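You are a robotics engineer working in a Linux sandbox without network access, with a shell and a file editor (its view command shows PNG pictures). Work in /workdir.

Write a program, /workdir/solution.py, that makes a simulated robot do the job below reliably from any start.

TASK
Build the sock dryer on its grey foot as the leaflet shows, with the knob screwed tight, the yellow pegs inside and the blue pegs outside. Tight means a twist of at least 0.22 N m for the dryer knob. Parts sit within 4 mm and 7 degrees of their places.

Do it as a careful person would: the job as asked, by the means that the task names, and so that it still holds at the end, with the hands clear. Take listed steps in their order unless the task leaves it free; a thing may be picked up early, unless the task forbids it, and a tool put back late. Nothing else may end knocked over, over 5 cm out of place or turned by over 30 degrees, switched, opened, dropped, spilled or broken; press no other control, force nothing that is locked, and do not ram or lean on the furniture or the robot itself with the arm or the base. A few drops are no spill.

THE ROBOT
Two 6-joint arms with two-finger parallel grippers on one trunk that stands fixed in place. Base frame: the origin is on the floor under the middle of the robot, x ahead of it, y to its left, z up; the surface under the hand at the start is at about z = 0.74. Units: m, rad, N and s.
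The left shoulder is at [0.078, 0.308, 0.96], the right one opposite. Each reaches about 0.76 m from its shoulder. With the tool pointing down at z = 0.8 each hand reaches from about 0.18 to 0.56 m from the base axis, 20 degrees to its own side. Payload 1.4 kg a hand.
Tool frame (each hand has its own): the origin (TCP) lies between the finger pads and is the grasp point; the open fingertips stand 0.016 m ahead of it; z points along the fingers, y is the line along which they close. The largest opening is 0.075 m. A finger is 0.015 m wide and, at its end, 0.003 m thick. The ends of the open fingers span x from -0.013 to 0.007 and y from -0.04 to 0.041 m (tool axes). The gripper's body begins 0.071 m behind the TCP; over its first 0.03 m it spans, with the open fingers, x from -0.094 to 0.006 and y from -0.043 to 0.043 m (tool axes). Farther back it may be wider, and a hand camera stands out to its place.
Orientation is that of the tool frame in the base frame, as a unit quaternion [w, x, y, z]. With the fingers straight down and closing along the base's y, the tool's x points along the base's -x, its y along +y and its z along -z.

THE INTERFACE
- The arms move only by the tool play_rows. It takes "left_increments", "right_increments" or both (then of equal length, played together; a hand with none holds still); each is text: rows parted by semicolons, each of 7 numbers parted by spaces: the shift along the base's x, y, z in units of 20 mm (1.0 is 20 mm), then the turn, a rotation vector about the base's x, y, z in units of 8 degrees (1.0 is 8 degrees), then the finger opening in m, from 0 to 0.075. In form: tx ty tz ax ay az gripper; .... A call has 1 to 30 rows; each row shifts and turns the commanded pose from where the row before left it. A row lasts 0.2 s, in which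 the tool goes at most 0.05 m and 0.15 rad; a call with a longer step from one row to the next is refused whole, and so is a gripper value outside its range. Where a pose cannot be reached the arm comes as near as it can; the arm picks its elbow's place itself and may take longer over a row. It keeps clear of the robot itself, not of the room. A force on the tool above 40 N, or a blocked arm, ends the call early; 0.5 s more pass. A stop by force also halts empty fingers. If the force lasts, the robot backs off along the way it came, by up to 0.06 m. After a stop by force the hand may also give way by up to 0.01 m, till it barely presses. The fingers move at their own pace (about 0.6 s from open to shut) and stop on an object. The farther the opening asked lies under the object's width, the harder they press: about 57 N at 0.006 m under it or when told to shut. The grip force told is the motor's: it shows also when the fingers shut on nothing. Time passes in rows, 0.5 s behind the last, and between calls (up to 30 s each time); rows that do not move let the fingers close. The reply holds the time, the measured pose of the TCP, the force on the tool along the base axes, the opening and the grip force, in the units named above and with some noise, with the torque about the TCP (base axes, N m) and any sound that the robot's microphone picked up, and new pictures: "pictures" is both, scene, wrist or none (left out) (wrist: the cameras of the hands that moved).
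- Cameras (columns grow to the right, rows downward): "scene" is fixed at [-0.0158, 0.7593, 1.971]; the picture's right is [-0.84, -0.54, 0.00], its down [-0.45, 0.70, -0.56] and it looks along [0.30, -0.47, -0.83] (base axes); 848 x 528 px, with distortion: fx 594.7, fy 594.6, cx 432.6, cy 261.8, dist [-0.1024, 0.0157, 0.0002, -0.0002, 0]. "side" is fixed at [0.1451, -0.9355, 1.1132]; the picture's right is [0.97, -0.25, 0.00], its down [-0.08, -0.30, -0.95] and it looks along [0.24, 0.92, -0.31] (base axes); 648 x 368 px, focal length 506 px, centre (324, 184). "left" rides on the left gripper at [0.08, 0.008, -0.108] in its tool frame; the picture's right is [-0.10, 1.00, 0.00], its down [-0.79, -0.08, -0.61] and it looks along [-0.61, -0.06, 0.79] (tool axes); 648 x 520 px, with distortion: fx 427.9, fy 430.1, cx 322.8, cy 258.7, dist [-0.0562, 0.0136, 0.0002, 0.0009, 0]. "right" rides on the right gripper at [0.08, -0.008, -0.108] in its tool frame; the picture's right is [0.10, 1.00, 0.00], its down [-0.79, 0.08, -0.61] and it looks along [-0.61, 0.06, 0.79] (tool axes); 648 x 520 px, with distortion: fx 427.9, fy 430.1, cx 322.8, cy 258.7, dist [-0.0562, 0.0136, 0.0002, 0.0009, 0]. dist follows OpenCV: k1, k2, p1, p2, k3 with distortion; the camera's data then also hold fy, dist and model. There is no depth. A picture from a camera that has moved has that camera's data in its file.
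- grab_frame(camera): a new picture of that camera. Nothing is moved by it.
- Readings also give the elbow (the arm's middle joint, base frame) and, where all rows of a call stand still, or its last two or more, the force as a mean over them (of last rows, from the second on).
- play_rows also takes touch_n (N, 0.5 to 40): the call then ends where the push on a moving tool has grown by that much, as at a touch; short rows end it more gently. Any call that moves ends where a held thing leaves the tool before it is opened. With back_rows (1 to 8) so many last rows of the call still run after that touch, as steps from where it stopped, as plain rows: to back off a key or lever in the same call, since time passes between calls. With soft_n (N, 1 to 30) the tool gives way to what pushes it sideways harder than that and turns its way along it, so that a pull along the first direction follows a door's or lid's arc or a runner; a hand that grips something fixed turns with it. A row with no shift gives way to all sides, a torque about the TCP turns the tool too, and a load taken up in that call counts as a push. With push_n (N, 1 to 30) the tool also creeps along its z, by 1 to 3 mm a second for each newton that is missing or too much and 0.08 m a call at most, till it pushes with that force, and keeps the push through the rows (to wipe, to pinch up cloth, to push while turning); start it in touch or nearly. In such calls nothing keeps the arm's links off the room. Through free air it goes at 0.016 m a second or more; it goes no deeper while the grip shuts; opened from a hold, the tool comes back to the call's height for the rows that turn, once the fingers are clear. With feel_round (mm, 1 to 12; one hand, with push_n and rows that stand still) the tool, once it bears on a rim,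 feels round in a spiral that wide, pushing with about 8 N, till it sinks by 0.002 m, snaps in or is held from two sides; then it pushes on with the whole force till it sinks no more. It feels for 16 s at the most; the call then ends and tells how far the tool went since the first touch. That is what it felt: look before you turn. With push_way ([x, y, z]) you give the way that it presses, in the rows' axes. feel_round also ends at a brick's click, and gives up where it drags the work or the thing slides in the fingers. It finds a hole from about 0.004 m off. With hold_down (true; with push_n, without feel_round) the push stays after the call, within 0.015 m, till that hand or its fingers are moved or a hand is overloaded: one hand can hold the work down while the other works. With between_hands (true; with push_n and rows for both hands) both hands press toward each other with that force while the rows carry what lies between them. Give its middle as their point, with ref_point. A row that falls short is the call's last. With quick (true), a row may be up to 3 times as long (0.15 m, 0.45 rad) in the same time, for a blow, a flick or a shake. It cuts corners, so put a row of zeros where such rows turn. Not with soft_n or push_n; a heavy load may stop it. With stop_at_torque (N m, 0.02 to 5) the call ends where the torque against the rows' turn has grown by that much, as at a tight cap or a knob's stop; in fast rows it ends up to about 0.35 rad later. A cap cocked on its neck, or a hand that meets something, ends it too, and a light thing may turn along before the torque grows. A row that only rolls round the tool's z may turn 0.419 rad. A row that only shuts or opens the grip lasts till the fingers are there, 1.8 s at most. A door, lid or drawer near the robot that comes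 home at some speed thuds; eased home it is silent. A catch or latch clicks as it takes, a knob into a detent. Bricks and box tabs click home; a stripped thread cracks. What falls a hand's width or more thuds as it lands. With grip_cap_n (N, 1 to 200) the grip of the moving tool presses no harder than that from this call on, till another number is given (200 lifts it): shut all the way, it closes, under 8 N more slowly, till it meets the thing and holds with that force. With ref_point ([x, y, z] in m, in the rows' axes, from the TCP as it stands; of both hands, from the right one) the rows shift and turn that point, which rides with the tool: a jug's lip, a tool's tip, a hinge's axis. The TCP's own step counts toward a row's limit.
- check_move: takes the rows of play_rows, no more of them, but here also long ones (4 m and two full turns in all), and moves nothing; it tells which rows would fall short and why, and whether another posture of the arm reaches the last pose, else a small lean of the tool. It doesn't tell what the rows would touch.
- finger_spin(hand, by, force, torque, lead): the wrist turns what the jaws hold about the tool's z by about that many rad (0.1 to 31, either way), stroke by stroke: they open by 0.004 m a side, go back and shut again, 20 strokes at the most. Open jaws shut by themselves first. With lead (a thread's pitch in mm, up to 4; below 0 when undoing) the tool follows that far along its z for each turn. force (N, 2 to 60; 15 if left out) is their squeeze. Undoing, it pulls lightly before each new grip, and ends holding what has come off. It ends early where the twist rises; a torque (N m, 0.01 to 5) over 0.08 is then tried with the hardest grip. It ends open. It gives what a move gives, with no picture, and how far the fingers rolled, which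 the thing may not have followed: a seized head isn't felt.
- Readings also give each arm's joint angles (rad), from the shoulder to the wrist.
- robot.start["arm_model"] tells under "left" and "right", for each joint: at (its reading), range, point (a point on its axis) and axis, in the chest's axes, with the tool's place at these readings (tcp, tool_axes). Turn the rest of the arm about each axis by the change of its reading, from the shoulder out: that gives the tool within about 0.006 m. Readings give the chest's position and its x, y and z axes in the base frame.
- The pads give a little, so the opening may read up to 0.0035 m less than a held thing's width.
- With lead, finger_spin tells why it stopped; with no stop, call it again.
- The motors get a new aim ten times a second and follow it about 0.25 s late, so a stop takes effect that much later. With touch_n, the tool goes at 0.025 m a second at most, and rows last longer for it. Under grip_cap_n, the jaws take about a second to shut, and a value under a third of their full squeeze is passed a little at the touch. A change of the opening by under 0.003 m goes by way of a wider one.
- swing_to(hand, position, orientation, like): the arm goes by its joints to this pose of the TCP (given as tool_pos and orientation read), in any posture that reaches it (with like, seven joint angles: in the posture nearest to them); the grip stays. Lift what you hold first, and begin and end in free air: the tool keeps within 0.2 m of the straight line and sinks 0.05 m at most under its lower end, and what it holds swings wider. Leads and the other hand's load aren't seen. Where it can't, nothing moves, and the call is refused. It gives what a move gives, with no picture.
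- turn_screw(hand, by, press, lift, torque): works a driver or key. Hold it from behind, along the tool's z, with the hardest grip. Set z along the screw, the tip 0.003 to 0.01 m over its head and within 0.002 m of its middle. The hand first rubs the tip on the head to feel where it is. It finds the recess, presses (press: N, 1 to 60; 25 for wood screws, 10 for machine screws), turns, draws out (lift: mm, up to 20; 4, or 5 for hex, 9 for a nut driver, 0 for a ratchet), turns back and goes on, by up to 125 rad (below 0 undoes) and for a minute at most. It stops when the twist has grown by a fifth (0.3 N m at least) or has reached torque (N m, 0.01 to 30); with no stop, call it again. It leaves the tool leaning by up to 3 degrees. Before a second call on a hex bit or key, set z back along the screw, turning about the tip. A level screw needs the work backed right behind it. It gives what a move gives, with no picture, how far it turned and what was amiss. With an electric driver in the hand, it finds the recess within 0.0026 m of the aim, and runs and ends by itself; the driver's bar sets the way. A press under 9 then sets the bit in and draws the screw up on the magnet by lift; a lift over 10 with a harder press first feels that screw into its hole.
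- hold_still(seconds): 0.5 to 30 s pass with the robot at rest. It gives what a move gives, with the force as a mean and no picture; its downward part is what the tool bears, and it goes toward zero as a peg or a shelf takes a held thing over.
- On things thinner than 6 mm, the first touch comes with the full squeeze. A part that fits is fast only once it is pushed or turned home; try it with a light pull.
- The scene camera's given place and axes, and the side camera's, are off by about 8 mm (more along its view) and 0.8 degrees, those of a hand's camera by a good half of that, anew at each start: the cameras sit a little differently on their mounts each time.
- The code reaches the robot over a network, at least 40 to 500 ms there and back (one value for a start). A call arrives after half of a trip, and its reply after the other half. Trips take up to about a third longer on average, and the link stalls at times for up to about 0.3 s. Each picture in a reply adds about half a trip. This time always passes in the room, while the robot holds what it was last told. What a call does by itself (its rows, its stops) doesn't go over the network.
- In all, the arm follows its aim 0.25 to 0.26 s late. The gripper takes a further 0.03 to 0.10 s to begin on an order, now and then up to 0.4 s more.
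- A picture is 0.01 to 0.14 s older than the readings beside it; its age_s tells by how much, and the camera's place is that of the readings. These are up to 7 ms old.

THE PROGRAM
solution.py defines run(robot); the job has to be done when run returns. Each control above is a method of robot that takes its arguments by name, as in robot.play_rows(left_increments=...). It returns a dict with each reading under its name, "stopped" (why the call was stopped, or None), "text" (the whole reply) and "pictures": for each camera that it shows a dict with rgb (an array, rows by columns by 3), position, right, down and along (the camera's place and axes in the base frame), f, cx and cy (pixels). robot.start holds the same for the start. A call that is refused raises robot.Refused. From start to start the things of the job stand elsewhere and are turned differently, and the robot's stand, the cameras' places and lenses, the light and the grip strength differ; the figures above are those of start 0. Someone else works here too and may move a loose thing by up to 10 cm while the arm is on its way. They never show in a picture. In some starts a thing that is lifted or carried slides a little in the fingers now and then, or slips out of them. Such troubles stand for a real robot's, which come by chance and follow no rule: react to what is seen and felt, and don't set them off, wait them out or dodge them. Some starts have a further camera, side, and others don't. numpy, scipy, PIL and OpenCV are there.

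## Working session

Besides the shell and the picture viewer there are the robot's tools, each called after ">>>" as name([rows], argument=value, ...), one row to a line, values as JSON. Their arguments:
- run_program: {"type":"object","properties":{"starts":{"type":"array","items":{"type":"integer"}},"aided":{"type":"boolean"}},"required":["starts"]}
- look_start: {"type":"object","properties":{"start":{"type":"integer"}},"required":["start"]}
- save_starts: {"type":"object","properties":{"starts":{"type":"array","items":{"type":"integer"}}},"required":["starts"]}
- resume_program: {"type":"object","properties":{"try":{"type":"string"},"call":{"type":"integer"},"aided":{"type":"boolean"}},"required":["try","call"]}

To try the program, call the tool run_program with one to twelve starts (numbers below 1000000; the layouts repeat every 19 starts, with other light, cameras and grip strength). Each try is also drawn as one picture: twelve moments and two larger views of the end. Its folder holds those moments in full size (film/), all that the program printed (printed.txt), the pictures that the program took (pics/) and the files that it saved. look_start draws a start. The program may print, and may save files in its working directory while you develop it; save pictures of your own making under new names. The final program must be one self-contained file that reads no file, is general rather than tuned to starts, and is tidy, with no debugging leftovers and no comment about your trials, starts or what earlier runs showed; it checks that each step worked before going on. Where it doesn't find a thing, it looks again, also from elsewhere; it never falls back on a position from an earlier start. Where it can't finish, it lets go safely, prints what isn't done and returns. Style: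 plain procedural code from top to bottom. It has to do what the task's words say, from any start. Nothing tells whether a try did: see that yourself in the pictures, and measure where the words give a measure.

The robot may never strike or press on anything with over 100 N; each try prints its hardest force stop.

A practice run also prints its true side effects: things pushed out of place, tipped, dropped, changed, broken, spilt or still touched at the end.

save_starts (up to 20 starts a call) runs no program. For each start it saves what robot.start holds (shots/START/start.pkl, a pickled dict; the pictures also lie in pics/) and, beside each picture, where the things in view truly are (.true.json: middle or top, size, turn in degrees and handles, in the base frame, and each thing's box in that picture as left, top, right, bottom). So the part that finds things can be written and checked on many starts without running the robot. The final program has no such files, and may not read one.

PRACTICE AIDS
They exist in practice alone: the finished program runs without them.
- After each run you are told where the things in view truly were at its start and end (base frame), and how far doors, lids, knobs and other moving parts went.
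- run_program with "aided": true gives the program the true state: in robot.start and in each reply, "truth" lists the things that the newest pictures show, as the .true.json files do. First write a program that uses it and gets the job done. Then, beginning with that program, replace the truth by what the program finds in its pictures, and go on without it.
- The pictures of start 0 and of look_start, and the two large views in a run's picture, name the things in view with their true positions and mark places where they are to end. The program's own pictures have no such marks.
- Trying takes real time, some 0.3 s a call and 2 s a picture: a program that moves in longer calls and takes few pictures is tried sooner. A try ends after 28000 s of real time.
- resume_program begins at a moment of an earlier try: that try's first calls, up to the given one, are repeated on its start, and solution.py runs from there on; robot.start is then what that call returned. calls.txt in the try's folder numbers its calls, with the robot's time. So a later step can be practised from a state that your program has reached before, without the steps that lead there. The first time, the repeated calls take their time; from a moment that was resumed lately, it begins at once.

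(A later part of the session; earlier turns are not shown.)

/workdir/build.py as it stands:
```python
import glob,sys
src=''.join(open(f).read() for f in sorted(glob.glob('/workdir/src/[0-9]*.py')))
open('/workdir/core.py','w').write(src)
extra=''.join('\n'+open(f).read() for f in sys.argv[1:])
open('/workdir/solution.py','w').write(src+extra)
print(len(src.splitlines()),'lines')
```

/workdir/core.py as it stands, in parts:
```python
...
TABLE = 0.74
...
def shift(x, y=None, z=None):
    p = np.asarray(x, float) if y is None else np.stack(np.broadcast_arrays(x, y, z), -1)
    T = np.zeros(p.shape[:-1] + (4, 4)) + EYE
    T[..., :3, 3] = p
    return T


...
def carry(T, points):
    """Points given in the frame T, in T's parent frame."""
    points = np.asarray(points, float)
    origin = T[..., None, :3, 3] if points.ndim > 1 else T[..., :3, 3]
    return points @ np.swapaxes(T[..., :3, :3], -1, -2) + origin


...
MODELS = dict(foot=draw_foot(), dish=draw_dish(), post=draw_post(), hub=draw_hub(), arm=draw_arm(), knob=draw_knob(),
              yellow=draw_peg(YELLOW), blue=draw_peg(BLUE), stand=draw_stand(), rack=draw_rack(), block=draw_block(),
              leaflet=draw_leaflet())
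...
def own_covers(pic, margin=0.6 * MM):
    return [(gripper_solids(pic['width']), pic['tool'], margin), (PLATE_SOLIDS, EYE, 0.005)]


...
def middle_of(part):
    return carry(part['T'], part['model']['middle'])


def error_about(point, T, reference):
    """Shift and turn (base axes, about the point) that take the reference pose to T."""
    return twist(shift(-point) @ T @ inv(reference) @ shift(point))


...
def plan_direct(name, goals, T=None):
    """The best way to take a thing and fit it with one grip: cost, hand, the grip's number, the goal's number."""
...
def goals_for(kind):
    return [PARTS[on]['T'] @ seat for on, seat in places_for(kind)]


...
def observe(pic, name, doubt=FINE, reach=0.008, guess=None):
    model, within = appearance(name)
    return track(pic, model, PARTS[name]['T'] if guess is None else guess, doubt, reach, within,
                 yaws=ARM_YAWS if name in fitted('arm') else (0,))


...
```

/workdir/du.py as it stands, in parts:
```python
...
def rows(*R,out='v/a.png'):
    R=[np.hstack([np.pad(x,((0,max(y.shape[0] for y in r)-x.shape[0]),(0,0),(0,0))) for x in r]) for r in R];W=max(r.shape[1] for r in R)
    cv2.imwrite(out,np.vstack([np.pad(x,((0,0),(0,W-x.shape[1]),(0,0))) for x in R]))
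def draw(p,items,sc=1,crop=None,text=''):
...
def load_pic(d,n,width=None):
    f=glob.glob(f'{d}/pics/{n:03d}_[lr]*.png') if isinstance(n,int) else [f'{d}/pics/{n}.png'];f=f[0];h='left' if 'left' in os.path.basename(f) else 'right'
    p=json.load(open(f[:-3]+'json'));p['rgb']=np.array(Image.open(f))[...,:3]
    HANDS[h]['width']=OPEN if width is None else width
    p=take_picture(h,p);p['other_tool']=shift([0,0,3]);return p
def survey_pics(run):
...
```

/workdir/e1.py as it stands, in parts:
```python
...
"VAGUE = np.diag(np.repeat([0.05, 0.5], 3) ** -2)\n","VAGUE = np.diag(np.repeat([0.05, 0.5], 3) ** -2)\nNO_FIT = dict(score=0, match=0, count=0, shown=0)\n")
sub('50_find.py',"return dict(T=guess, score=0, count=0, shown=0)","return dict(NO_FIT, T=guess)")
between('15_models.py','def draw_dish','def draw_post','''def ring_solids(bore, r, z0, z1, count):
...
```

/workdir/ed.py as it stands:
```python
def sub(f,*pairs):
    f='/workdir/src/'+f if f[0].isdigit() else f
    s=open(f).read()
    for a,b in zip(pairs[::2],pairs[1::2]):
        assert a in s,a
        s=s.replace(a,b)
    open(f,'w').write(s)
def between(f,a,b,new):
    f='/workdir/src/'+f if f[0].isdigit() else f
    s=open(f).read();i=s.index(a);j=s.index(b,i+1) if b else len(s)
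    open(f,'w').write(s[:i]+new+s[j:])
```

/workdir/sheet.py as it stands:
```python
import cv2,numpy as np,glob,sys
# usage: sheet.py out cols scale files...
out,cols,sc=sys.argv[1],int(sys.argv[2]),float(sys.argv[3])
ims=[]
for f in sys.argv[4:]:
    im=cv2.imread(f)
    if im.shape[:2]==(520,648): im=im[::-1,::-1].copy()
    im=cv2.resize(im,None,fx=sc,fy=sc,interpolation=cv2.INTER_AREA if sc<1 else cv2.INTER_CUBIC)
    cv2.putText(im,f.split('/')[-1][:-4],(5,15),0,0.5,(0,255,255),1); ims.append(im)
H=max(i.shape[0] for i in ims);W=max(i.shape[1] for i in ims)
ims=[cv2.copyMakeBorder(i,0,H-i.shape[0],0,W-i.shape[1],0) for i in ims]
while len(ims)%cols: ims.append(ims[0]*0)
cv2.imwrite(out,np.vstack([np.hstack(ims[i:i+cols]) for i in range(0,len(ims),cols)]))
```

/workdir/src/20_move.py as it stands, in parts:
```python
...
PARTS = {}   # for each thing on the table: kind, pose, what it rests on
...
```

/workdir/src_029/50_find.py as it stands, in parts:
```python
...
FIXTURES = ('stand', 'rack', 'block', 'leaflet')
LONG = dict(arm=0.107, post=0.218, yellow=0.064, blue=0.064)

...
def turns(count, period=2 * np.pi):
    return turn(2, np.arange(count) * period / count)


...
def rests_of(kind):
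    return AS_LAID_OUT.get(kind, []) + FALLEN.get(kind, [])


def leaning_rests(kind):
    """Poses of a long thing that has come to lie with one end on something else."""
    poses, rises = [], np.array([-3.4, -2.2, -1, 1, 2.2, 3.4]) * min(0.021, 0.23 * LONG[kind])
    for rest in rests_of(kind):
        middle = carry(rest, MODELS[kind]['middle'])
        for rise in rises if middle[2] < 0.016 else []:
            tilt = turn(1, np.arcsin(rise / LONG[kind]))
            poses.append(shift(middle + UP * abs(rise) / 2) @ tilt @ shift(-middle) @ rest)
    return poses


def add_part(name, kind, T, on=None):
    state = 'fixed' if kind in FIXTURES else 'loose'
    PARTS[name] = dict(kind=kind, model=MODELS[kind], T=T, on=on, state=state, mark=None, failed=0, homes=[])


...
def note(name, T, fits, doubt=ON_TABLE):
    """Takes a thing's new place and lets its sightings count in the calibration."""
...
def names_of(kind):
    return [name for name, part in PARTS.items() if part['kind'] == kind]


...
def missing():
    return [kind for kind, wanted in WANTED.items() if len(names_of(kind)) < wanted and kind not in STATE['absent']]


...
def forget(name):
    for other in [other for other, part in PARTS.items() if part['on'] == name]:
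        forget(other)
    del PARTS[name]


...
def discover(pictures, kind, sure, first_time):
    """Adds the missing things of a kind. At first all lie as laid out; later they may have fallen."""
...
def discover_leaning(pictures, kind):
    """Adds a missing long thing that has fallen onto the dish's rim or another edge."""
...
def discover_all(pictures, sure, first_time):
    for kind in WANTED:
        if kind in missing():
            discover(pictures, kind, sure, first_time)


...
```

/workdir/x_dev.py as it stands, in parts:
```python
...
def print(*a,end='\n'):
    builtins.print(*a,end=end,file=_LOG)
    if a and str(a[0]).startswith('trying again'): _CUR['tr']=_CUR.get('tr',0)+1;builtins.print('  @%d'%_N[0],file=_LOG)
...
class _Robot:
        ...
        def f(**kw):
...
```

>>> run_program(starts=[130,131,132,133,134,135,136,137,138,139,140,141])

```text
start 130: the program ran to its end; ended at 1256 s after 658 calls; force stops 0; side effects: none; picture: runs/029_start130/film.png
truly, at the start (base frame, m): dryer foot middle [0.432, -0.027, 0.766], turned -98.0 degrees; drip dish middle [0.334, 0.234, 0.753], turned -86.0 degrees; square post middle [0.523, 0.158, 0.855], turned -94.0 degrees; dryer hub middle [0.511, 0.314, 0.751], turned -165.0 degrees; dryer arm middle [0.422, -0.151, 0.749], turned -165.0 degrees; yellow sock peg middle [0.467, -0.271, 0.788], turned -84.0 degrees; blue sock peg middle [0.515, -0.266, 0.788], turned -84.0 degrees; dryer arm middle [0.273, -0.014, 0.749], turned 23.0 degrees; yellow sock peg middle [0.472, -0.317, 0.788], turned -84.0 degrees; blue sock peg middle [0.52, -0.312, 0.788], turned -84.0 degrees; dryer arm middle [0.306, -0.361, 0.759], turned -71.0 degrees; yellow sock peg middle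 [0.525, -0.358, 0.788], turned -84.0 degrees; blue sock peg middle [0.477, -0.363, 0.788], turned -84.0 degrees; dryer arm middle [0.351, -0.346, 0.759], turned -71.0 degrees; yellow sock peg middle [0.53, -0.403, 0.788], turned -84.0 degrees; blue sock peg middle [0.482, -0.408, 0.788], turned -84.0 degrees
truly, at the end (base frame, m): dryer foot middle [0.306, 0.02, 0.766], turned -89.0 degrees; drip dish middle [0.306, 0.021, 0.771], turned 8.0 degrees; square post middle [0.306, 0.02, 0.865], turned -88.0 degrees; dryer hub middle [0.306, 0.02, 0.944], turned 93.0 degrees; dryer arm middle [0.309, -0.046, 0.95], turned -87.0 degrees; yellow sock peg middle [0.368, 0.023, 0.945], turned 4.0 degrees; blue sock peg middle [0.311, -0.082, 0.945], turned -87.0 degrees; dryer arm middle [0.241, 0.02, 0.95], turned 179.0 degrees; yellow sock peg middle [0.244, 0.019, 0.945], turned -1.0 degrees; blue sock peg middle [0.204, 0.02, 0.945], turned 0.0 degrees; dryer arm middle [0.299, 0.085, 0.95], turned 97.0 degrees; yellow sock peg middle [0.309, -0.042, 0.945], turned 93.0 degrees; blue sock peg middle [0.408, 0.026, 0.945], turned 3.0 degrees; dryer arm middle [0.372, 0.024, 0.95], turned 3.0 degrees; yellow sock peg middle [0.3, 0.082, 0.945], turned 97.0 degrees; blue sock peg middle [0.295, 0.121, 0.945], turned 95.0 degrees
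trying again: the dish is not where it was
trying again: the arm3 sits otherwise in the fingers than thought
The sock dryer is built.

start 131: the program ran to its end; ended at 1166 s after 675 calls; force stops 0; side effects: none; picture: runs/029_start131/film.png
truly, at the start (base frame, m): dryer foot middle [0.411, 0.066, 0.766], turned -157.0 degrees; drip dish middle [0.275, 0.326, 0.753], turned -81.0 degrees; square post middle [0.481, 0.246, 0.855], turned -93.0 degrees; dryer hub middle [0.464, 0.382, 0.751], turned -91.0 degrees; dryer arm middle [0.237, -0.404, 0.749], turned -1.0 degrees; yellow sock peg middle [0.402, -0.166, 0.788], turned -93.0 degrees; blue sock peg middle [0.45, -0.168, 0.788], turned -93.0 degrees; dryer arm middle [0.201, -0.145, 0.749], turned -1.0 degrees; yellow sock peg middle [0.399, -0.212, 0.788], turned -93.0 degrees; blue sock peg middle [0.447, -0.214, 0.788], turned -93.0 degrees; dryer arm middle [0.427, -0.504, 0.749], turned 58.0 degrees; yellow sock peg middle [0.445, -0.26, 0.788], turned -93.0 degrees; blue sock peg middle [0.397, -0.257, 0.788], turned -93.0 degrees; dryer arm middle [0.325, -0.296, 0.759], turned -90.0 degrees; yellow sock peg middle [0.442, -0.306, 0.788], turned -93.0 degrees; blue sock peg middle [0.394, -0.303, 0.788], turned -93.0 degrees
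truly, at the end (base frame, m): dryer foot middle [0.308, 0.021, 0.766], turned 177.0 degrees; drip dish middle [0.309, 0.022, 0.771], turned -83.0 degrees; square post middle [0.308, 0.021, 0.865], turned -93.0 degrees; dryer hub middle [0.308, 0.021, 0.944], turned -93.0 degrees; dryer arm middle [0.374, 0.016, 0.95], turned -4.0 degrees; yellow sock peg middle [0.312, 0.083, 0.945], turned -94.0 degrees; blue sock peg middle [0.301, -0.081, 0.945], turned -95.0 degrees; dryer arm middle [0.242, 0.025, 0.95], turned 177.0 degrees; yellow sock peg middle [0.37, 0.017, 0.945], turned -4.0 degrees; blue sock peg middle [0.315, 0.123, 0.945], turned -93.0 degrees; dryer arm middle [0.312, 0.086, 0.95], turned 87.0 degrees; yellow sock peg middle [0.246, 0.024, 0.945], turned -3.0 degrees; blue sock peg middle [0.41, 0.014, 0.945], turned -3.0 degrees; dryer arm middle [0.303, -0.045, 0.95], turned -94.0 degrees; yellow sock peg middle [0.304, -0.041, 0.945], turned -94.0 degrees; blue sock peg middle [0.206, 0.027, 0.945], turned -4.0 degrees
trying again: the dish is not where it was
trying again: the arm2 is not where it was
trying again: the arm3 sits otherwise in the fingers than thought
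The sock dryer is built.

start 132: the program ran to its end; ended at 1415 s after 812 calls; force stops 0; side effects: none; picture: runs/029_start132/film.png
truly, at the start (base frame, m): dryer foot middle [0.447, 0.067, 0.766], turned -110.0 degrees; drip dish middle [0.333, 0.31, 0.753], turned -90.0 degrees; square post middle [0.512, 0.265, 0.855], turned -82.0 degrees; dryer hub middle [0.545, 0.386, 0.751], turned 27.0 degrees; dryer arm middle [0.296, -0.349, 0.749], turned -5.0 degrees; yellow sock peg middle [0.506, -0.214, 0.788], turned -85.0 degrees; blue sock peg middle [0.554, -0.21, 0.788], turned -85.0 degrees; dryer arm middle [0.376, -0.131, 0.749], turned 103.0 degrees; yellow sock peg middle [0.511, -0.26, 0.788], turned -85.0 degrees; blue sock peg middle [0.559, -0.256, 0.788], turned -85.0 degrees; dryer arm middle [0.372, -0.319, 0.759], turned -120.0 degrees; yellow sock peg middle [0.563, -0.301, 0.788], turned -85.0 degrees; blue sock peg middle [0.515, -0.306, 0.788], turned -85.0 degrees; dryer arm middle [0.304, 0.079, 0.749], turned -108.0 degrees; yellow sock peg middle [0.567, -0.347, 0.788], turned -85.0 degrees; blue sock peg middle [0.52, -0.352, 0.788], turned -85.0 degrees
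truly, at the end (base frame, m): dryer foot middle [0.295, 0.042, 0.766], turned -91.0 degrees; drip dish middle [0.295, 0.043, 0.771], turned -2.0 degrees; square post middle [0.295, 0.042, 0.865], turned 180.0 degrees; dryer hub middle [0.295, 0.042, 0.944], turned -1.0 degrees; dryer arm middle [0.23, 0.046, 0.95], turned 176.0 degrees; yellow sock peg middle [0.234, 0.045, 0.945], turned -3.0 degrees; blue sock peg middle [0.194, 0.048, 0.945], turned -4.0 degrees; dryer arm middle [0.297, 0.108, 0.95], turned 89.0 degrees; yellow sock peg middle [0.357, 0.04, 0.945], turned -1.0 degrees; blue sock peg middle [0.297, 0.144, 0.945], turned -92.0 degrees; dryer arm middle [0.294, -0.024, 0.95], turned -91.0 degrees; yellow sock peg middle [0.297, 0.104, 0.945], turned -91.0 degrees; blue sock peg middle [0.397, 0.039, 0.945], turned -1.0 degrees; dryer arm middle [0.361, 0.04, 0.95], turned -1.0 degrees; yellow sock peg middle [0.294, -0.02, 0.945], turned -93.0 degrees; blue sock peg middle [0.293, -0.06, 0.945], turned 89.0 degrees
trying again: the dish is not where it was
trying again: the place of the post is not where it was
trying again: the place of the post is not where it was
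trying again: the yellow6 does not go in
trying again: the blue5 is not where it was
The sock dryer is built.

start 133: the program ran to its end; ended at 1663 s after 876 calls; force stops 0; side effects: none; picture: runs/029_start133/film.png
truly, at the start (base frame, m): dryer foot middle [0.355, -0.033, 0.766], turned 170.0 degrees; drip dish middle [0.382, 0.398, 0.753], turned -97.0 degrees; square post middle [0.536, 0.207, 0.855], turned -96.0 degrees; dryer hub middle [0.607, 0.376, 0.751], turned 139.0 degrees; dryer arm middle [0.357, -0.398, 0.746], turned -96.0 degrees; yellow sock peg middle [0.514, -0.186, 0.788], turned -102.0 degrees; blue sock peg middle [0.561, -0.196, 0.788], turned -102.0 degrees; dryer arm middle [0.491, 0.091, 0.749], turned 71.0 degrees; yellow sock peg middle [0.504, -0.231, 0.788], turned -102.0 degrees; blue sock peg middle [0.551, -0.241, 0.788], turned -102.0 degrees; dryer arm middle [0.307, -0.246, 0.759], turned -89.0 degrees; yellow sock peg middle [0.542, -0.286, 0.788], turned -102.0 degrees; blue sock peg middle [0.495, -0.276, 0.788], turned -102.0 degrees; dryer arm middle [0.373, 0.107, 0.749], turned 69.0 degrees; yellow sock peg middle [0.533, -0.331, 0.788], turned -102.0 degrees; blue sock peg middle [0.486, -0.321, 0.788], turned -102.0 degrees
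truly, at the end (base frame, m): dryer foot middle [0.292, 0.025, 0.766], turned 177.0 degrees; drip dish middle [0.292, 0.025, 0.771], turned -17.0 degrees; square post middle [0.292, 0.025, 0.865], turned 177.0 degrees; dryer hub middle [0.292, 0.025, 0.944], turned 87.0 degrees; dryer arm middle [0.358, 0.021, 0.95], turned -3.0 degrees; yellow sock peg middle [0.289, -0.037, 0.945], turned -93.0 degrees; blue sock peg middle [0.394, 0.019, 0.945], turned -5.0 degrees; dryer arm middle [0.293, 0.09, 0.95], turned 90.0 degrees; yellow sock peg middle [0.23, 0.027, 0.945], turned -2.0 degrees; blue sock peg middle [0.19, 0.029, 0.945], turned -2.0 degrees; dryer arm middle [0.289, -0.041, 0.95], turned -93.0 degrees; yellow sock peg middle [0.293, 0.087, 0.945], turned -90.0 degrees; blue sock peg middle [0.293, 0.126, 0.945], turned -91.0 degrees; dryer arm middle [0.227, 0.027, 0.95], turned 178.0 degrees; yellow sock peg middle [0.354, 0.021, 0.945], turned -3.0 degrees; blue sock peg middle [0.287, -0.077, 0.945], turned -93.0 degrees
trying again: the knob does not go in
The sock dryer is built.

start 134: the program ran to its end; ended at 1130 s after 683 calls; force stops 0; side effects: none; picture: runs/029_start134/film.png
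truly, at the start (base frame, m): dryer foot middle [0.344, 0.102, 0.766], turned 12.0 degrees; drip dish middle [0.319, 0.38, 0.753], turned -85.0 degrees; square post middle [0.538, 0.398, 0.855], turned -109.0 degrees; dryer hub middle [0.536, 0.276, 0.751], turned -140.0 degrees; dryer arm middle [0.232, -0.213, 0.759], turned -106.0 degrees; yellow sock peg middle [0.505, -0.101, 0.788], turned -103.0 degrees; blue sock peg middle [0.551, -0.112, 0.788], turned -103.0 degrees; dryer arm middle [0.404, -0.102, 0.749], turned -133.0 degrees; yellow sock peg middle [0.494, -0.146, 0.788], turned -103.0 degrees; blue sock peg middle [0.541, -0.157, 0.788], turned -103.0 degrees; dryer arm middle [0.324, -0.241, 0.759], turned -106.0 degrees; yellow sock peg middle [0.53, -0.202, 0.788], turned -103.0 degrees; blue sock peg middle [0.483, -0.191, 0.788], turned -103.0 degrees; dryer arm middle [0.368, -0.048, 0.749], turned 30.0 degrees; yellow sock peg middle [0.519, -0.247, 0.788], turned -103.0 degrees; blue sock peg middle [0.473, -0.235, 0.788], turned -103.0 degrees
truly, at the end (base frame, m): dryer foot middle [0.286, 0.023, 0.766], turned 1.0 degrees; drip dish middle [0.285, 0.023, 0.771], turned -83.0 degrees; square post middle [0.286, 0.022, 0.865], turned -89.0 degrees; dryer hub middle [0.286, 0.022, 0.944], turned -180.0 degrees; dryer arm middle [0.351, 0.023, 0.95], turned 1.0 degrees; yellow sock peg middle [0.286, 0.085, 0.945], turned -91.0 degrees; blue sock peg middle [0.388, 0.023, 0.945], turned -179.0 degrees; dryer arm middle [0.22, 0.02, 0.95], turned -177.0 degrees; yellow sock peg middle [0.348, 0.023, 0.945], turned 1.0 degrees; blue sock peg middle [0.286, 0.125, 0.945], turned -89.0 degrees; dryer arm middle [0.286, -0.043, 0.95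], turned -89.0 degrees; yellow sock peg middle [0.286, -0.04, 0.945], turned -90.0 degrees; blue sock peg middle [0.286, -0.08, 0.945], turned -88.0 degrees; dryer arm middle [0.286, 0.088, 0.95], turned 90.0 degrees; yellow sock peg middle [0.224, 0.02, 0.945], turned 1.0 degrees; blue sock peg middle [0.184, 0.018, 0.945], turned 3.0 degrees
trying again: the arm1 lies otherwise than thought
The sock dryer is built.

start 135: the program ran to its end; ended at 1380 s after 735 calls; force stops 0; side effects: none; picture: runs/029_start135/film.png
truly, at the start (base frame, m): dryer foot middle [0.455, 0.058, 0.766], turned 142.0 degrees; drip dish middle [0.318, 0.337, 0.753], turned -94.0 degrees; square post middle [0.539, 0.274, 0.855], turned -75.0 degrees; dryer hub middle [0.501, 0.397, 0.751], turned 36.0 degrees; dryer arm middle [0.22, -0.305, 0.759], turned -86.0 degrees; yellow sock peg middle [0.487, -0.135, 0.788], turned -102.0 degrees; blue sock peg middle [0.534, -0.145, 0.788], turned -102.0 degrees; dryer arm middle [0.268, -0.301, 0.759], turned -86.0 degrees; yellow sock peg middle [0.477, -0.18, 0.788], turned -102.0 degrees; blue sock peg middle [0.524, -0.19, 0.788], turned -102.0 degrees; dryer arm middle [0.257, -0.049, 0.749], turned -162.0 degrees; yellow sock peg middle [0.515, -0.235, 0.788], turned -102.0 degrees; blue sock peg middle [0.468, -0.225, 0.788], turned -102.0 degrees; dryer arm middle [0.285, -0.141, 0.749], turned 167.0 degrees; yellow sock peg middle [0.506, -0.28, 0.788], turned -102.0 degrees; blue sock peg middle [0.459, -0.27, 0.788], turned -102.0 degrees
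truly, at the end (base frame, m): dryer foot middle [0.286, 0.016, 0.766], turned 180.0 degrees; drip dish middle [0.287, 0.016, 0.771], turned -7.0 degrees; square post middle [0.286, 0.016, 0.865], turned 180.0 degrees; dryer hub middle [0.286, 0.016, 0.944], turned -1.0 degrees; dryer arm middle [0.283, -0.049, 0.95], turned -92.0 degrees; yellow sock peg middle [0.283, -0.046, 0.945], turned -92.0 degrees; blue sock peg middle [0.388, 0.015, 0.945], turned 178.0 degrees; dryer arm middle [0.287, 0.082, 0.95], turned 90.0 degrees; yellow sock peg middle [0.224, 0.017, 0.945], turned -1.0 degrees; blue sock peg middle [0.282, -0.085, 0.945], turned -93.0 degrees; dryer arm middle [0.22, 0.017, 0.95], turned 180.0 degrees; yellow sock peg middle [0.286, 0.078, 0.945], turned -91.0 degrees; blue sock peg middle [0.287, 0.118, 0.945], turned -90.0 degrees; dryer arm middle [0.352, 0.015, 0.95], turned -1.0 degrees; yellow sock peg middle [0.348, 0.016, 0.945], turned -1.0 degrees; blue sock peg middle [0.184, 0.017, 0.945], turned 0.0 degrees
trying again: the post does not go in
trying again: the post does not go in
The sock dryer is built.

start 136: the program ran to its end; ended at 1194 s after 693 calls; force stops 0; side effects: none; picture: runs/029_start136/film.png
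truly, at the start (base frame, m): dryer foot middle [0.319, 0.019, 0.766], turned 94.0 degrees; drip dish middle [0.269, 0.45, 0.753], turned -95.0 degrees; square post middle [0.475, 0.347, 0.855], turned -111.0 degrees; dryer hub middle [0.654, 0.347, 0.751], turned 57.0 degrees; dryer arm middle [0.2, -0.202, 0.759], turned -74.0 degrees; yellow sock peg middle [0.429, -0.114, 0.788], turned -95.0 degrees; blue sock peg middle [0.477, -0.118, 0.788], turned -95.0 degrees; dryer arm middle [0.246, -0.188, 0.759], turned -74.0 degrees; yellow sock peg middle [0.424, -0.16, 0.788], turned -95.0 degrees; blue sock peg middle [0.472, -0.164, 0.788], turned -95.0 degrees; dryer arm middle [0.386, 0.171, 0.749], turned 32.0 degrees; yellow sock peg middle [0.468, -0.21, 0.788], turned -95.0 degrees; blue sock peg middle [0.42, -0.205, 0.788], turned -95.0 degrees; dryer arm middle [0.424, -0.346, 0.749], turned 169.0 degrees; yellow sock peg middle [0.464, -0.256, 0.788], turned -95.0 degrees; blue sock peg middle [0.416, -0.251, 0.788], turned -95.0 degrees
truly, at the end (base frame, m): dryer foot middle [0.283, -0.004, 0.766], turned 90.0 degrees; drip dish middle [0.282, -0.003, 0.771], turned -91.0 degrees; square post middle [0.282, -0.004, 0.865], turned -91.0 degrees; dryer hub middle [0.282, -0.004, 0.944], turned -1.0 degrees; dryer arm middle [0.216, -0.003, 0.95], turned 180.0 degrees; yellow sock peg middle [0.284, 0.059, 0.945], turned -91.0 degrees; blue sock peg middle [0.273, -0.105, 0.945], turned -94.0 degrees; dryer arm middle [0.277, -0.069, 0.95], turned -96.0 degrees; yellow sock peg middle [0.278, -0.065, 0.945], turned -96.0 degrees; blue sock peg middle [0.384, -0.002, 0.945], turned -179.0 degrees; dryer arm middle [0.284, 0.062, 0.95], turned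 89.0 degrees; yellow sock peg middle [0.344, -0.003, 0.945], turned 2.0 degrees; blue sock peg middle [0.284, 0.098, 0.945], turned -91.0 degrees; dryer arm middle [0.348, -0.003, 0.95], turned 1.0 degrees; yellow sock peg middle [0.22, -0.003, 0.945], turned 0.0 degrees; blue sock peg middle [0.18, -0.003, 0.945], turned 0.0 degrees
trying again: the yellow6 does not go in
The sock dryer is built.

start 137: the program ran to its end; ended at 1283 s after 734 calls; force stops 0; side effects: none; picture: runs/029_start137/film.png
truly, at the start (base frame, m): dryer foot middle [0.4, 0.062, 0.766], turned -10.0 degrees; drip dish middle [0.265, 0.402, 0.753], turned -94.0 degrees; square post middle [0.516, 0.271, 0.855], turned -62.0 degrees; dryer hub middle [0.592, 0.373, 0.751], turned -64.0 degrees; dryer arm middle [0.256, -0.421, 0.749], turned -4.0 degrees; yellow sock peg middle [0.413, -0.113, 0.788], turned -75.0 degrees; blue sock peg middle [0.46, -0.101, 0.788], turned -75.0 degrees; dryer arm middle [0.227, -0.078, 0.749], turned 80.0 degrees; yellow sock peg middle [0.425, -0.158, 0.788], turned -75.0 degrees; blue sock peg middle [0.472, -0.145, 0.788], turned -75.0 degrees; dryer arm middle [0.292, -0.256, 0.759], turned -88.0 degrees; yellow sock peg middle [0.484, -0.189, 0.788], turned -75.0 degrees; blue sock peg middle [0.437, -0.202, 0.788], turned -75.0 degrees; dryer arm middle [0.304, -0.118, 0.749], turned 71.0 degrees; yellow sock peg middle [0.496, -0.234, 0.788], turned -75.0 degrees; blue sock peg middle [0.449, -0.246, 0.788], turned -75.0 degrees
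truly, at the end (base frame, m): dryer foot middle [0.281, 0.017, 0.766], turned -2.0 degrees; drip dish middle [0.281, 0.017, 0.771], turned -94.0 degrees; square post middle [0.281, 0.017, 0.865], turned -92.0 degrees; dryer hub middle [0.281, 0.017, 0.944], turned -93.0 degrees; dryer arm middle [0.216, 0.024, 0.95], turned 173.0 degrees; yellow sock peg middle [0.22, 0.023, 0.945], turned -5.0 degrees; blue sock peg middle [0.18, 0.028, 0.945], turned -7.0 degrees; dryer arm middle [0.347, 0.017, 0.95], turned 1.0 degrees; yellow sock peg middle [0.28, -0.045, 0.945], turned -90.0 degrees; blue sock peg middle [0.28, -0.085, 0.945], turned -90.0 degrees; dryer arm middle [0.28, -0.048, 0.95], turned -90.0 degrees; yellow sock peg middle [0.343, 0.017, 0.945], turned -2.0 degrees; blue sock peg middle [0.383, 0.017, 0.945], turned 0.0 degrees; dryer arm middle [0.285, 0.083, 0.95], turned 87.0 degrees; yellow sock peg middle [0.285, 0.079, 0.945], turned 86.0 degrees; blue sock peg middle [0.286, 0.119, 0.945], turned 86.0 degrees
The sock dryer is built.

start 138: the program ran to its end; ended at 1162 s after 630 calls; force stops 0; side effects: none; picture: runs/029_start138/film.png
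truly, at the start (base frame, m): dryer foot middle [0.344, 0.152, 0.766], turned -94.0 degrees; drip dish middle [0.331, 0.475, 0.753], turned -88.0 degrees; square post middle [0.534, 0.363, 0.855], turned -94.0 degrees; dryer hub middle [0.531, 0.488, 0.751], turned -86.0 degrees; dryer arm middle [0.204, 0.209, 0.749], turned 15.0 degrees; yellow sock peg middle [0.434, -0.032, 0.788], turned -102.0 degrees; blue sock peg middle [0.481, -0.042, 0.788], turned -102.0 degrees; dryer arm middle [0.23, -0.041, 0.749], turned 16.0 degrees; yellow sock peg middle [0.425, -0.077, 0.788], turned -102.0 degrees; blue sock peg middle [0.472, -0.087, 0.788], turned -102.0 degrees; dryer arm middle [0.26, -0.171, 0.759], turned -104.0 degrees; yellow sock peg middle [0.462, -0.132, 0.788], turned -102.0 degrees; blue sock peg middle [0.415, -0.123, 0.788], turned -102.0 degrees; dryer arm middle [0.307, -0.183, 0.759], turned -104.0 degrees; yellow sock peg middle [0.453, -0.177, 0.788], turned -102.0 degrees; blue sock peg middle [0.406, -0.168, 0.788], turned -102.0 degrees
truly, at the end (base frame, m): dryer foot middle [0.29, 0.029, 0.766], turned -90.0 degrees; drip dish middle [0.337, 0.32, 0.762], turned 43.0 degrees; square post middle [0.534, 0.363, 0.855], turned -94.0 degrees; dryer hub middle [0.531, 0.488, 0.751], turned -86.0 degrees; dryer arm middle [0.204, 0.209, 0.749], turned 15.0 degrees; yellow sock peg middle [0.434, -0.032, 0.788], turned -102.0 degrees; blue sock peg middle [0.481, -0.042, 0.788], turned -102.0 degrees; dryer arm middle [0.285, -0.288, 0.749], turned 6.0 degrees; yellow sock peg middle [0.425, -0.077, 0.788], turned -102.0 degrees; blue sock peg middle [0.472, -0.087, 0.788], turned -102.0 degrees; dryer arm middle [0.26, -0.171,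 0.759], turned -104.0 degrees; yellow sock peg middle [0.462, -0.132, 0.788], turned -102.0 degrees; blue sock peg middle [0.415, -0.123, 0.788], turned -102.0 degrees; dryer arm middle [0.307, -0.183, 0.759], turned -104.0 degrees; yellow sock peg middle [0.453, -0.177, 0.788], turned -102.0 degrees; blue sock peg middle [0.406, -0.168, 0.788], turned -102.0 degrees
trying again: the arm2 slipped out of the right hand
looking elsewhere: stopped on the way: stopped in row 1 (right hand): the held thing left the tool; the commanded pose is now the measured one
trying again: cannot see the foot
trying again: the foot is not where it was
trying again: the dish slipped out of the left hand
not found so far: dish
trying again: the dish is not where it was
trying again: no dish at hand
not found so far: dish
trying again: the dish is not where it was
trying again: no dish at hand
not found so far: dish
trying again: the dish is not where it was
trying again: no dish at hand
not found so far: dish
trying again: the dish is not where it was
trying again: no dish at hand
not found so far: dish
trying again: the dish is not where it was
trying again: no dish at hand
not found so far: dish
trying again: the dish is not where it was
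not found so far: dish
trying again: no dish at hand
trying again: no dish at hand
not found so far: dish
trying again: the dish is not where it was
trying again: no dish at hand
not found so far: dish
trying again: the dish is not where it was
trying again: no dish at hand
not found so far: dish
trying again: the dish is not where it was
Not done: dish 1, post 1, hub 1, arm 1, arm 2, arm 3, arm 4, knob 1, tightening the knob, yellow 1, yellow 2, yellow 3, yellow 4, blue 1, blue 2, blue 3, blue 4, the last look

start 139: the program ran to its end; ended at 1381 s after 703 calls; force stops 0; side effects: none; picture: runs/029_start139/film.png
truly, at the start (base frame, m): dryer foot middle [0.449, -0.027, 0.766], turned 22.0 degrees; drip dish middle [0.324, 0.256, 0.753], turned -98.0 degrees; square post middle [0.544, 0.136, 0.855], turned -109.0 degrees; dryer hub middle [0.636, 0.315, 0.751], turned -88.0 degrees; dryer arm middle [0.221, -0.367, 0.759], turned -84.0 degrees; yellow sock peg middle [0.51, -0.214, 0.788], turned -103.0 degrees; blue sock peg middle [0.557, -0.225, 0.788], turned -103.0 degrees; dryer arm middle [0.236, -0.154, 0.749], turned 60.0 degrees; yellow sock peg middle [0.499, -0.259, 0.788], turned -103.0 degrees; blue sock peg middle [0.546, -0.27, 0.788], turned -103.0 degrees; dryer arm middle [0.298, -0.492, 0.749], turned 34.0 degrees; yellow sock peg middle [0.536, -0.315, 0.788], turned -103.0 degrees; blue sock peg middle [0.489, -0.304, 0.788], turned -103.0 degrees; dryer arm middle [0.406, -0.227, 0.746], turned 89.0 degrees; yellow sock peg middle [0.525, -0.36, 0.788], turned -103.0 degrees; blue sock peg middle [0.478, -0.349, 0.788], turned -103.0 degrees
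truly, at the end (base frame, m): dryer foot middle [0.296, 0.026, 0.766], turned 0.0 degrees; drip dish middle [0.296, 0.026, 0.771], turned -95.0 degrees; square post middle [0.296, 0.026, 0.865], turned -180.0 degrees; dryer hub middle [0.296, 0.026, 0.944], turned -90.0 degrees; dryer arm middle [0.231, 0.027, 0.95], turned -180.0 degrees; yellow sock peg middle [0.293, 0.088, 0.945], turned -87.0 degrees; blue sock peg middle [0.398, 0.025, 0.945], turned 0.0 degrees; dryer arm middle [0.362, 0.026, 0.95], turned 0.0 degrees; yellow sock peg middle [0.297, -0.035, 0.945], turned -89.0 degrees; blue sock peg middle [0.194, 0.026, 0.945], turned -1.0 degrees; dryer arm middle [0.297, -0.039, 0.95], turned -89.0 degrees; yellow sock peg middle [0.358, 0.025, 0.945], turned 0.0 degrees; blue sock peg middle [0.29, 0.128, 0.945], turned -86.0 degrees; dryer arm middle [0.293, 0.092, 0.95], turned 94.0 degrees; yellow sock peg middle [0.234, 0.027, 0.945], turned 0.0 degrees; blue sock peg middle [0.297, -0.075, 0.945], turned -89.0 degrees
The sock dryer is built.

start 140: the program ran to its end; ended at 1297 s after 747 calls; force stops 0; side effects: none; picture: runs/029_start140/film.png
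truly, at the start (base frame, m): dryer foot middle [0.321, 0.173, 0.766], turned 94.0 degrees; drip dish middle [0.35, 0.502, 0.753], turned -94.0 degrees; square post middle [0.552, 0.388, 0.855], turned -76.0 degrees; dryer hub middle [0.589, 0.485, 0.751], turned 103.0 degrees; dryer arm middle [0.223, -0.163, 0.759], turned -99.0 degrees; yellow sock peg middle [0.467, -0.1, 0.788], turned -95.0 degrees; blue sock peg middle [0.515, -0.104, 0.788], turned -95.0 degrees; dryer arm middle [0.516, 0.085, 0.749], turned 171.0 degrees; yellow sock peg middle [0.463, -0.146, 0.788], turned -95.0 degrees; blue sock peg middle [0.51, -0.15, 0.788], turned -95.0 degrees; dryer arm middle [0.485, -0.007, 0.749], turned 9.0 degrees; yellow sock peg middle [0.506, -0.196, 0.788], turned -95.0 degrees; blue sock peg middle [0.459, -0.192, 0.788], turned -95.0 degrees; dryer arm middle [0.667, -0.195, 0.746], turned -76.0 degrees; blue sock peg middle [0.454, -0.237, 0.788], turned -95.0 degrees; dryer knob middle [0.485, 0.196, 0.749], turned 38.0 degrees
truly, at the end (base frame, m): dryer foot middle [0.297, 0.025, 0.766], turned 91.0 degrees; drip dish middle [0.297, 0.024, 0.771], turned -91.0 degrees; square post middle [0.297, 0.025, 0.865], turned -89.0 degrees; dryer hub middle [0.297, 0.025, 0.944], turned 89.0 degrees; dryer arm middle [0.293, -0.041, 0.95], turned -94.0 degrees; yellow sock peg middle [0.294, -0.037, 0.945], turned -92.0 degrees; blue sock peg middle [0.195, 0.027, 0.945], turned -3.0 degrees; dryer arm middle [0.363, 0.021, 0.95], turned -3.0 degrees; yellow sock peg middle [0.235, 0.026, 0.945], turned -2.0 degrees; blue sock peg middle [0.295, 0.127, 0.945], turned -88.0 degrees; dryer arm middle [0.232, 0.026, 0.95], turned 178.0 degrees;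 yellow sock peg middle [0.296, 0.086, 0.945], turned -91.0 degrees; blue sock peg middle [0.291, -0.077, 0.945], turned -94.0 degrees; dryer arm middle [0.296, 0.09, 0.95], turned 91.0 degrees; yellow sock peg middle [0.359, 0.022, 0.945], turned -1.0 degrees; blue sock peg middle [0.399, 0.019, 0.945], turned 177.0 degrees
trying again: the arm0 sits otherwise in the fingers than thought
The sock dryer is built.

start 141: the program ran to its end; ended at 1377 s after 719 calls; force stops 0; side effects: none; picture: runs/029_start141/film.png
truly, at the start (base frame, m): dryer foot middle [0.482, 0.017, 0.766], turned -179.0 degrees; drip dish middle [0.318, 0.243, 0.753], turned -87.0 degrees; square post middle [0.508, 0.193, 0.855], turned -96.0 degrees; dryer hub middle [0.499, 0.308, 0.751], turned -114.0 degrees; dryer arm middle [0.245, 0.013, 0.749], turned -109.0 degrees; yellow sock peg middle [0.451, -0.2, 0.788], turned -77.0 degrees; blue sock peg middle [0.498, -0.19, 0.788], turned -77.0 degrees; dryer arm middle [0.267, -0.32, 0.759], turned -99.0 degrees; yellow sock peg middle [0.461, -0.245, 0.788], turned -77.0 degrees; blue sock peg middle [0.508, -0.235, 0.788], turned -77.0 degrees; dryer arm middle [0.315, -0.328, 0.759], turned -99.0 degrees; yellow sock peg middle [0.518, -0.279, 0.788], turned -77.0 degrees; blue sock peg middle [0.471, -0.29, 0.788], turned -77.0 degrees; dryer arm middle [0.338, -0.008, 0.749], turned -61.0 degrees; yellow sock peg middle [0.528, -0.324, 0.788], turned -77.0 degrees; blue sock peg middle [0.481, -0.335, 0.788], turned -77.0 degrees
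truly, at the end (base frame, m): dryer foot middle [0.293, 0.024, 0.766], turned -176.0 degrees; drip dish middle [0.292, 0.024, 0.771], turned -83.0 degrees; square post middle [0.293, 0.024, 0.865], turned -87.0 degrees; dryer hub middle [0.293, 0.024, 0.944], turned -178.0 degrees; dryer arm middle [0.359, 0.026, 0.95], turned 2.0 degrees; yellow sock peg middle [0.355, 0.026, 0.945], turned 2.0 degrees; blue sock peg middle [0.395, 0.028, 0.945], turned 4.0 degrees; dryer arm middle [0.228, 0.025, 0.95], turned 178.0 degrees; yellow sock peg middle [0.292, -0.038, 0.945], turned 89.0 degrees; blue sock peg middle [0.292, -0.078, 0.945], turned -90.0 degrees; dryer arm middle [0.293, -0.042, 0.95], turned -91.0 degrees; yellow sock peg middle [0.291, 0.087, 0.945], turned 92.0 degrees; blue sock peg middle [0.29, 0.127, 0.945], turned 92.0 degrees; dryer arm middle [0.291, 0.09, 0.95], turned 92.0 degrees; yellow sock peg middle [0.231, 0.025, 0.945], turned -2.0 degrees; blue sock peg middle [0.191, 0.026, 0.945], turned 0.0 degrees
The sock dryer is built.
```

View /workdir/runs/029_start138/film.png

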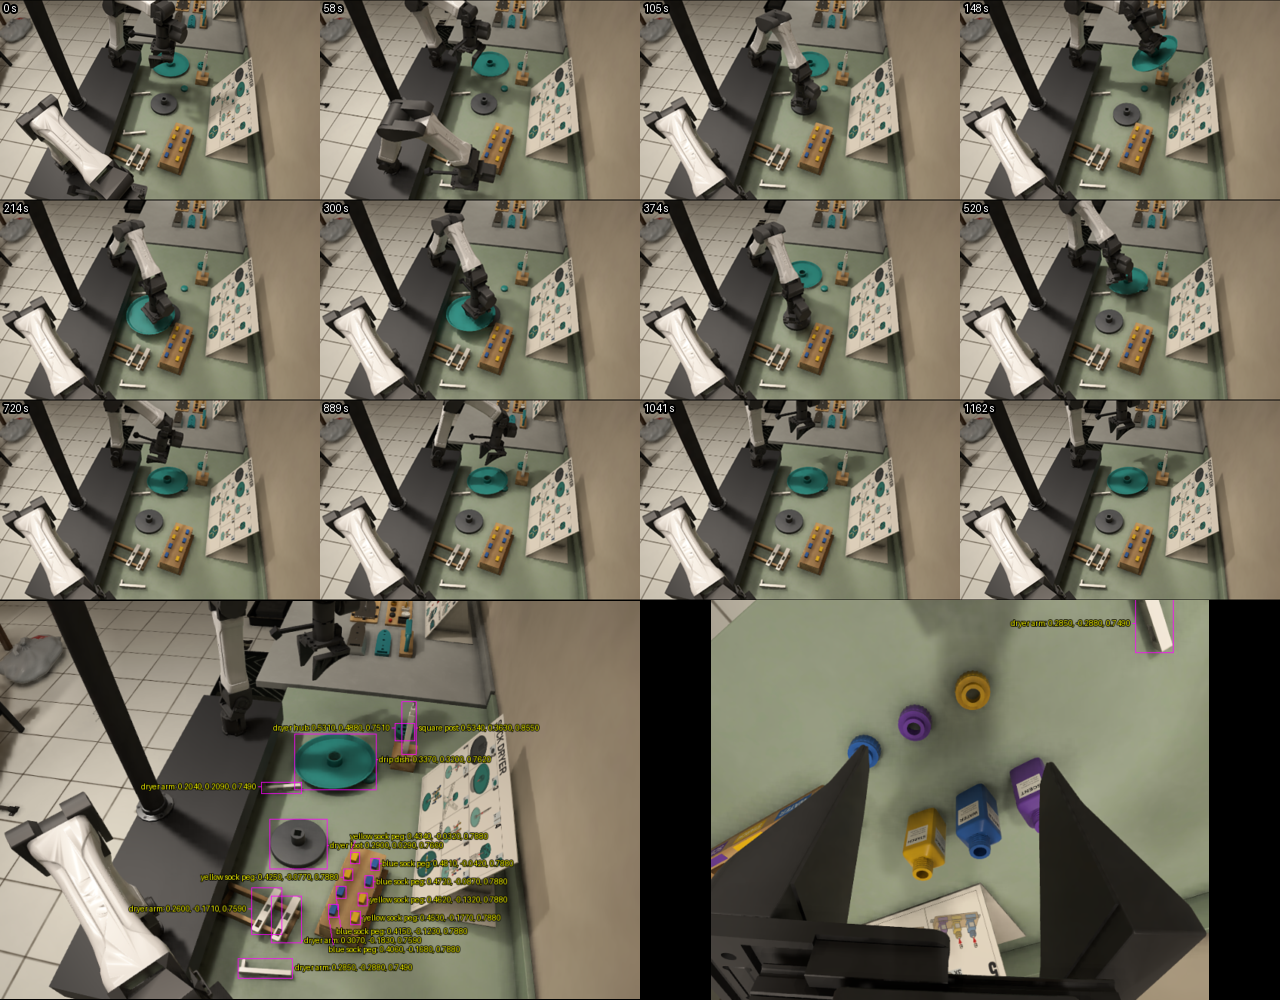

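```bash
cd /workdir && cp solution.py solution_029_final.py; ls runs/029_start138/pics | grep png | tr '\n' ' ' | cut -c1-900; ls runs/029_start138/film
```

```text
000_left.png 000_right.png 000_scene.png 000_side.png 002_left.png 003_right.png 006_left.png 007_right.png 009_left.png 010_right.png 012_left.png 013_right.png 016_left.png 017_right.png 021_right.png 029_right.png 036_right.png 039_right.png 042_right.png 048_left.png 072_left.png 076_left.png 083_left.png 087_left.png 124_left.png 128_left.png 196_right.png 197_right.png 198_right.png 209_left.png 212_left.png 213_left.png 218_left.png 241_left.png 246_left.png 252_left.png 256_left.png 258_left.png 261_left.png 263_left.png 265_left.png 267_left.png 269_left.png 273_left.png 277_left.png 279_left.png 281_left.png 283_left.png 285_left.png 287_left.png 290_left.png 292_left.png 294_left.png 296_left.png 298_left.png 300_left.png 303_left.png 306_left.png 308_left.png 310_left.png 314_left.png 317_left.png 319_left.png 322_left.png 324_left.png 326_left.png 328_left.png 330_left.png 3
00_0s.png
01_58s.png
02_105s.png
03_148s.png
04_214s.png
05_300s.png
06_374s.png
07_520s.png
08_720s.png
09_889s.png
10_1041s.png
11_1162s.png
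```

```bash
cd /workdir && cat t109.py | head -30; python sheet.py v/a.png 3 0.62 runs/029_start138/pics/{252,256,258,261,263,265}_left.png
```

```text
from du import *
import sys
def dryer(x,y,yaw,upto):
    note('foot',shift([x,y,TABLE])@turn(2,yaw*DEG),[])
    for k in upto:
        n=next(n for n in names_of(k) if PARTS[n]['state']=='loose');pl=places_for(k)[0];PARTS[n].update(T=PARTS[pl[0]]['T']@pl[1],on=pl[0],state='fitted',place=pl,mark=None)
if sys.argv[1]=='129':
    d,P=survey_pics('026_start129');discover_all(P,.65,True);print(missing())
    for k in missing():
        if k in ('knob','arm','hub'): add_part(new_name(k),k,shift([1,1,1]))
    dryer(.29,.018,85,['dish','post','hub']+['arm']*4+['knob']+['yellow']*4+['blue']);STATE['absent']+=['rack','leaflet']
    forget([n for n in names_of('blue') if PARTS[n]['state']=='loose'][0]);kind='blue';N=[896,899,901,903,906,909,911,913,915,917,919]
else:
    d,P=survey_pics('026_start124');discover_all(P,.65,True);print(missing());dryer(.291,.016,1,['dish']);forget('post');kind='post';N=[176,179,182,184,187,189,192,194,197,199,202,204]
    for n in ('hub','knob'): print(n,middle_of(PARTS[n]))
Q=[load_pic(d,n) for n in N];ims=[]
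for k in (2,3,4,5,7,11):
    t=time.process_time();discover_leaning(Q[:k],kind);new=[n for n in names_of(kind) if PARTS[n]['state']=='loose' and not PARTS[n]['on']]
    print(k,'cpu %.0f'%(time.process_time()-t),[(middle_of(PARTS[n])*1e3,PARTS[n]['T'][:3,2]) for n in new])
    if new:
        ims.append([draw(p,[(MODELS[kind],PARTS[new[0]]['T'],own_covers(p))],1,(130,110)) for p in best_views(Q,MODELS[kind],PARTS[new[0]]['T'],new)[:5]]);forget(new[0])
if ims: rows(*ims[:1],*ims[-1:],out='v/l%s.png'%sys.argv[1])
```

View /workdir/v/a.png

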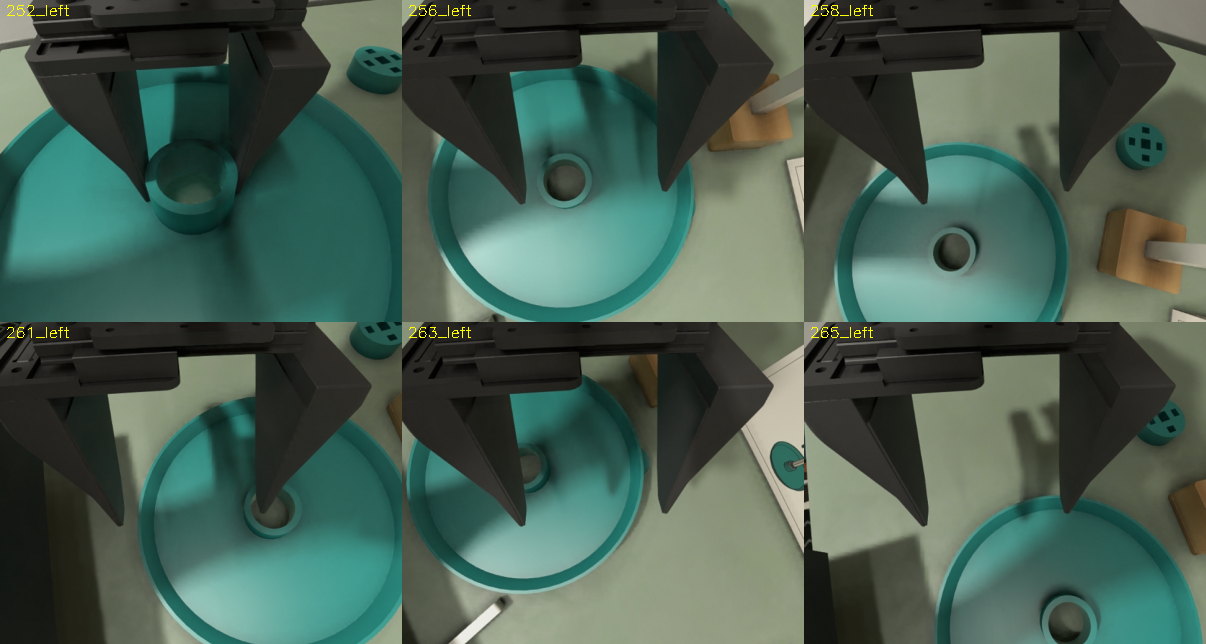

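```bash
cd /workdir && for f in runs/02[1-7]*/log.txt; do grep -c "peck dish" $f; done | sort -n | uniq -c | tr '\n' ';'; echo; for f in runs/02[1-7]*/log.txt; do grep -c "peck post" $f; done | sort -n | uniq -c | tr '\n' ';'; echo; grep -n "LONG" src/*.py | cut -c1-160; python - <<'E'
from ed import *
sub('50_find.py','LONG = dict(arm=0.107,','LONG = dict(dish=0.23, arm=0.107,','''    for rest in rests_of(kind):
        middle = carry(rest, MODELS[kind]['middle'])''','''    for rest in turns(4, np.pi) if kind == 'dish' else rests_of(kind):
        middle = carry(rest, MODELS[kind]['middle'])''')
E
python build.py x_dev.py
cat > t117.py <<'E'
from du import *
d,P=survey_pics('029_start138');discover_all(P,.65,True);print(missing(),middle_of(PARTS['knob'])*1e3)
note('foot',shift([.29,.029,TABLE]),[]);forget('dish');kind='dish'
Q=[load_pic(d,n) for n in (256,258,261,263,265,267,269)];ims=[]
for k in (1,2,4):
    discover(Q[:k],kind,.65,False);print('flat',k,'dish' in PARTS)
    if 'dish' in PARTS: forget('dish')
    t=time.process_time();discover_leaning(Q[:k],kind);new=names_of(kind)
    print(k,'cpu %.0f'%(time.process_time()-t),[(middle_of(PARTS[n])*1e3,PARTS[n]['T'][:3,2]) for n in new])
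    if new:
        T=PARTS['dish']['T'];ims=[draw(p,[(MODELS[kind],T,own_covers(p))],.66) for p in Q[:2]];forget('dish')
add_part('dish','dish',T);p=load_pic(d,273,.058);f=observe(p,'dish',[.006]*3+[.1]*3);print(f['score'],f['match'],error_about(middle_of(PARTS['dish']),f['T'],T)*[1e3,1e3,1e3,57,57,57])
rows(ims+[draw(p,[(MODELS[kind],f['T'],own_covers(p))],.66)])
print(plan_direct('dish',goals_for('dish'))[:2])
E
python t117.py
```

```text
     55 1;      4 2;      1 10;
      2 0;     34 1;     19 2;      1 3;      2 4;      1 8;      1 21;
src/50_find.py:11:LONG = dict(arm=0.107, post=0.218, yellow=0.064, blue=0.064)
src/50_find.py:56:    poses, rises = [], np.array([-3.4, -2.2, -1, 1, 2.2, 3.4]) * min(0.021, 0.23 * LONG[kind])
src/50_find.py:60:            tilt = turn(1, np.arcsin(rise / LONG[kind]))
src/50_find.py:423:            if kind in LONG:
src/70_handle.py:87:    if found['score'] < 0.85 and not part['on'] and part['kind'] in LONG:
src/70_handle.py:96:    if not part['on'] and part['kind'] in LONG and (norm(moved[3:5]) > 4 * DEG or abs(moved[2]) > 0.008):
3053 lines
[] [439.36 282.3  748.48]
flat 1 False
1 cpu 4 []
flat 2 False
2 cpu 5 [(array([332.18, 322.35, 763.81]), array([-0.07,  0.06,  1.  ]))]
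flat 4 False
4 cpu 4 [(array([331.89, 322.81, 762.31]), array([-0.1 ,  0.02,  0.99]))]
0.9430552395362268 0.9440214345419845 [-0.36 -2.2  -0.23 -1.06  1.38 -0.14]
(np.float64(0.3026161384887955), 'left')
```

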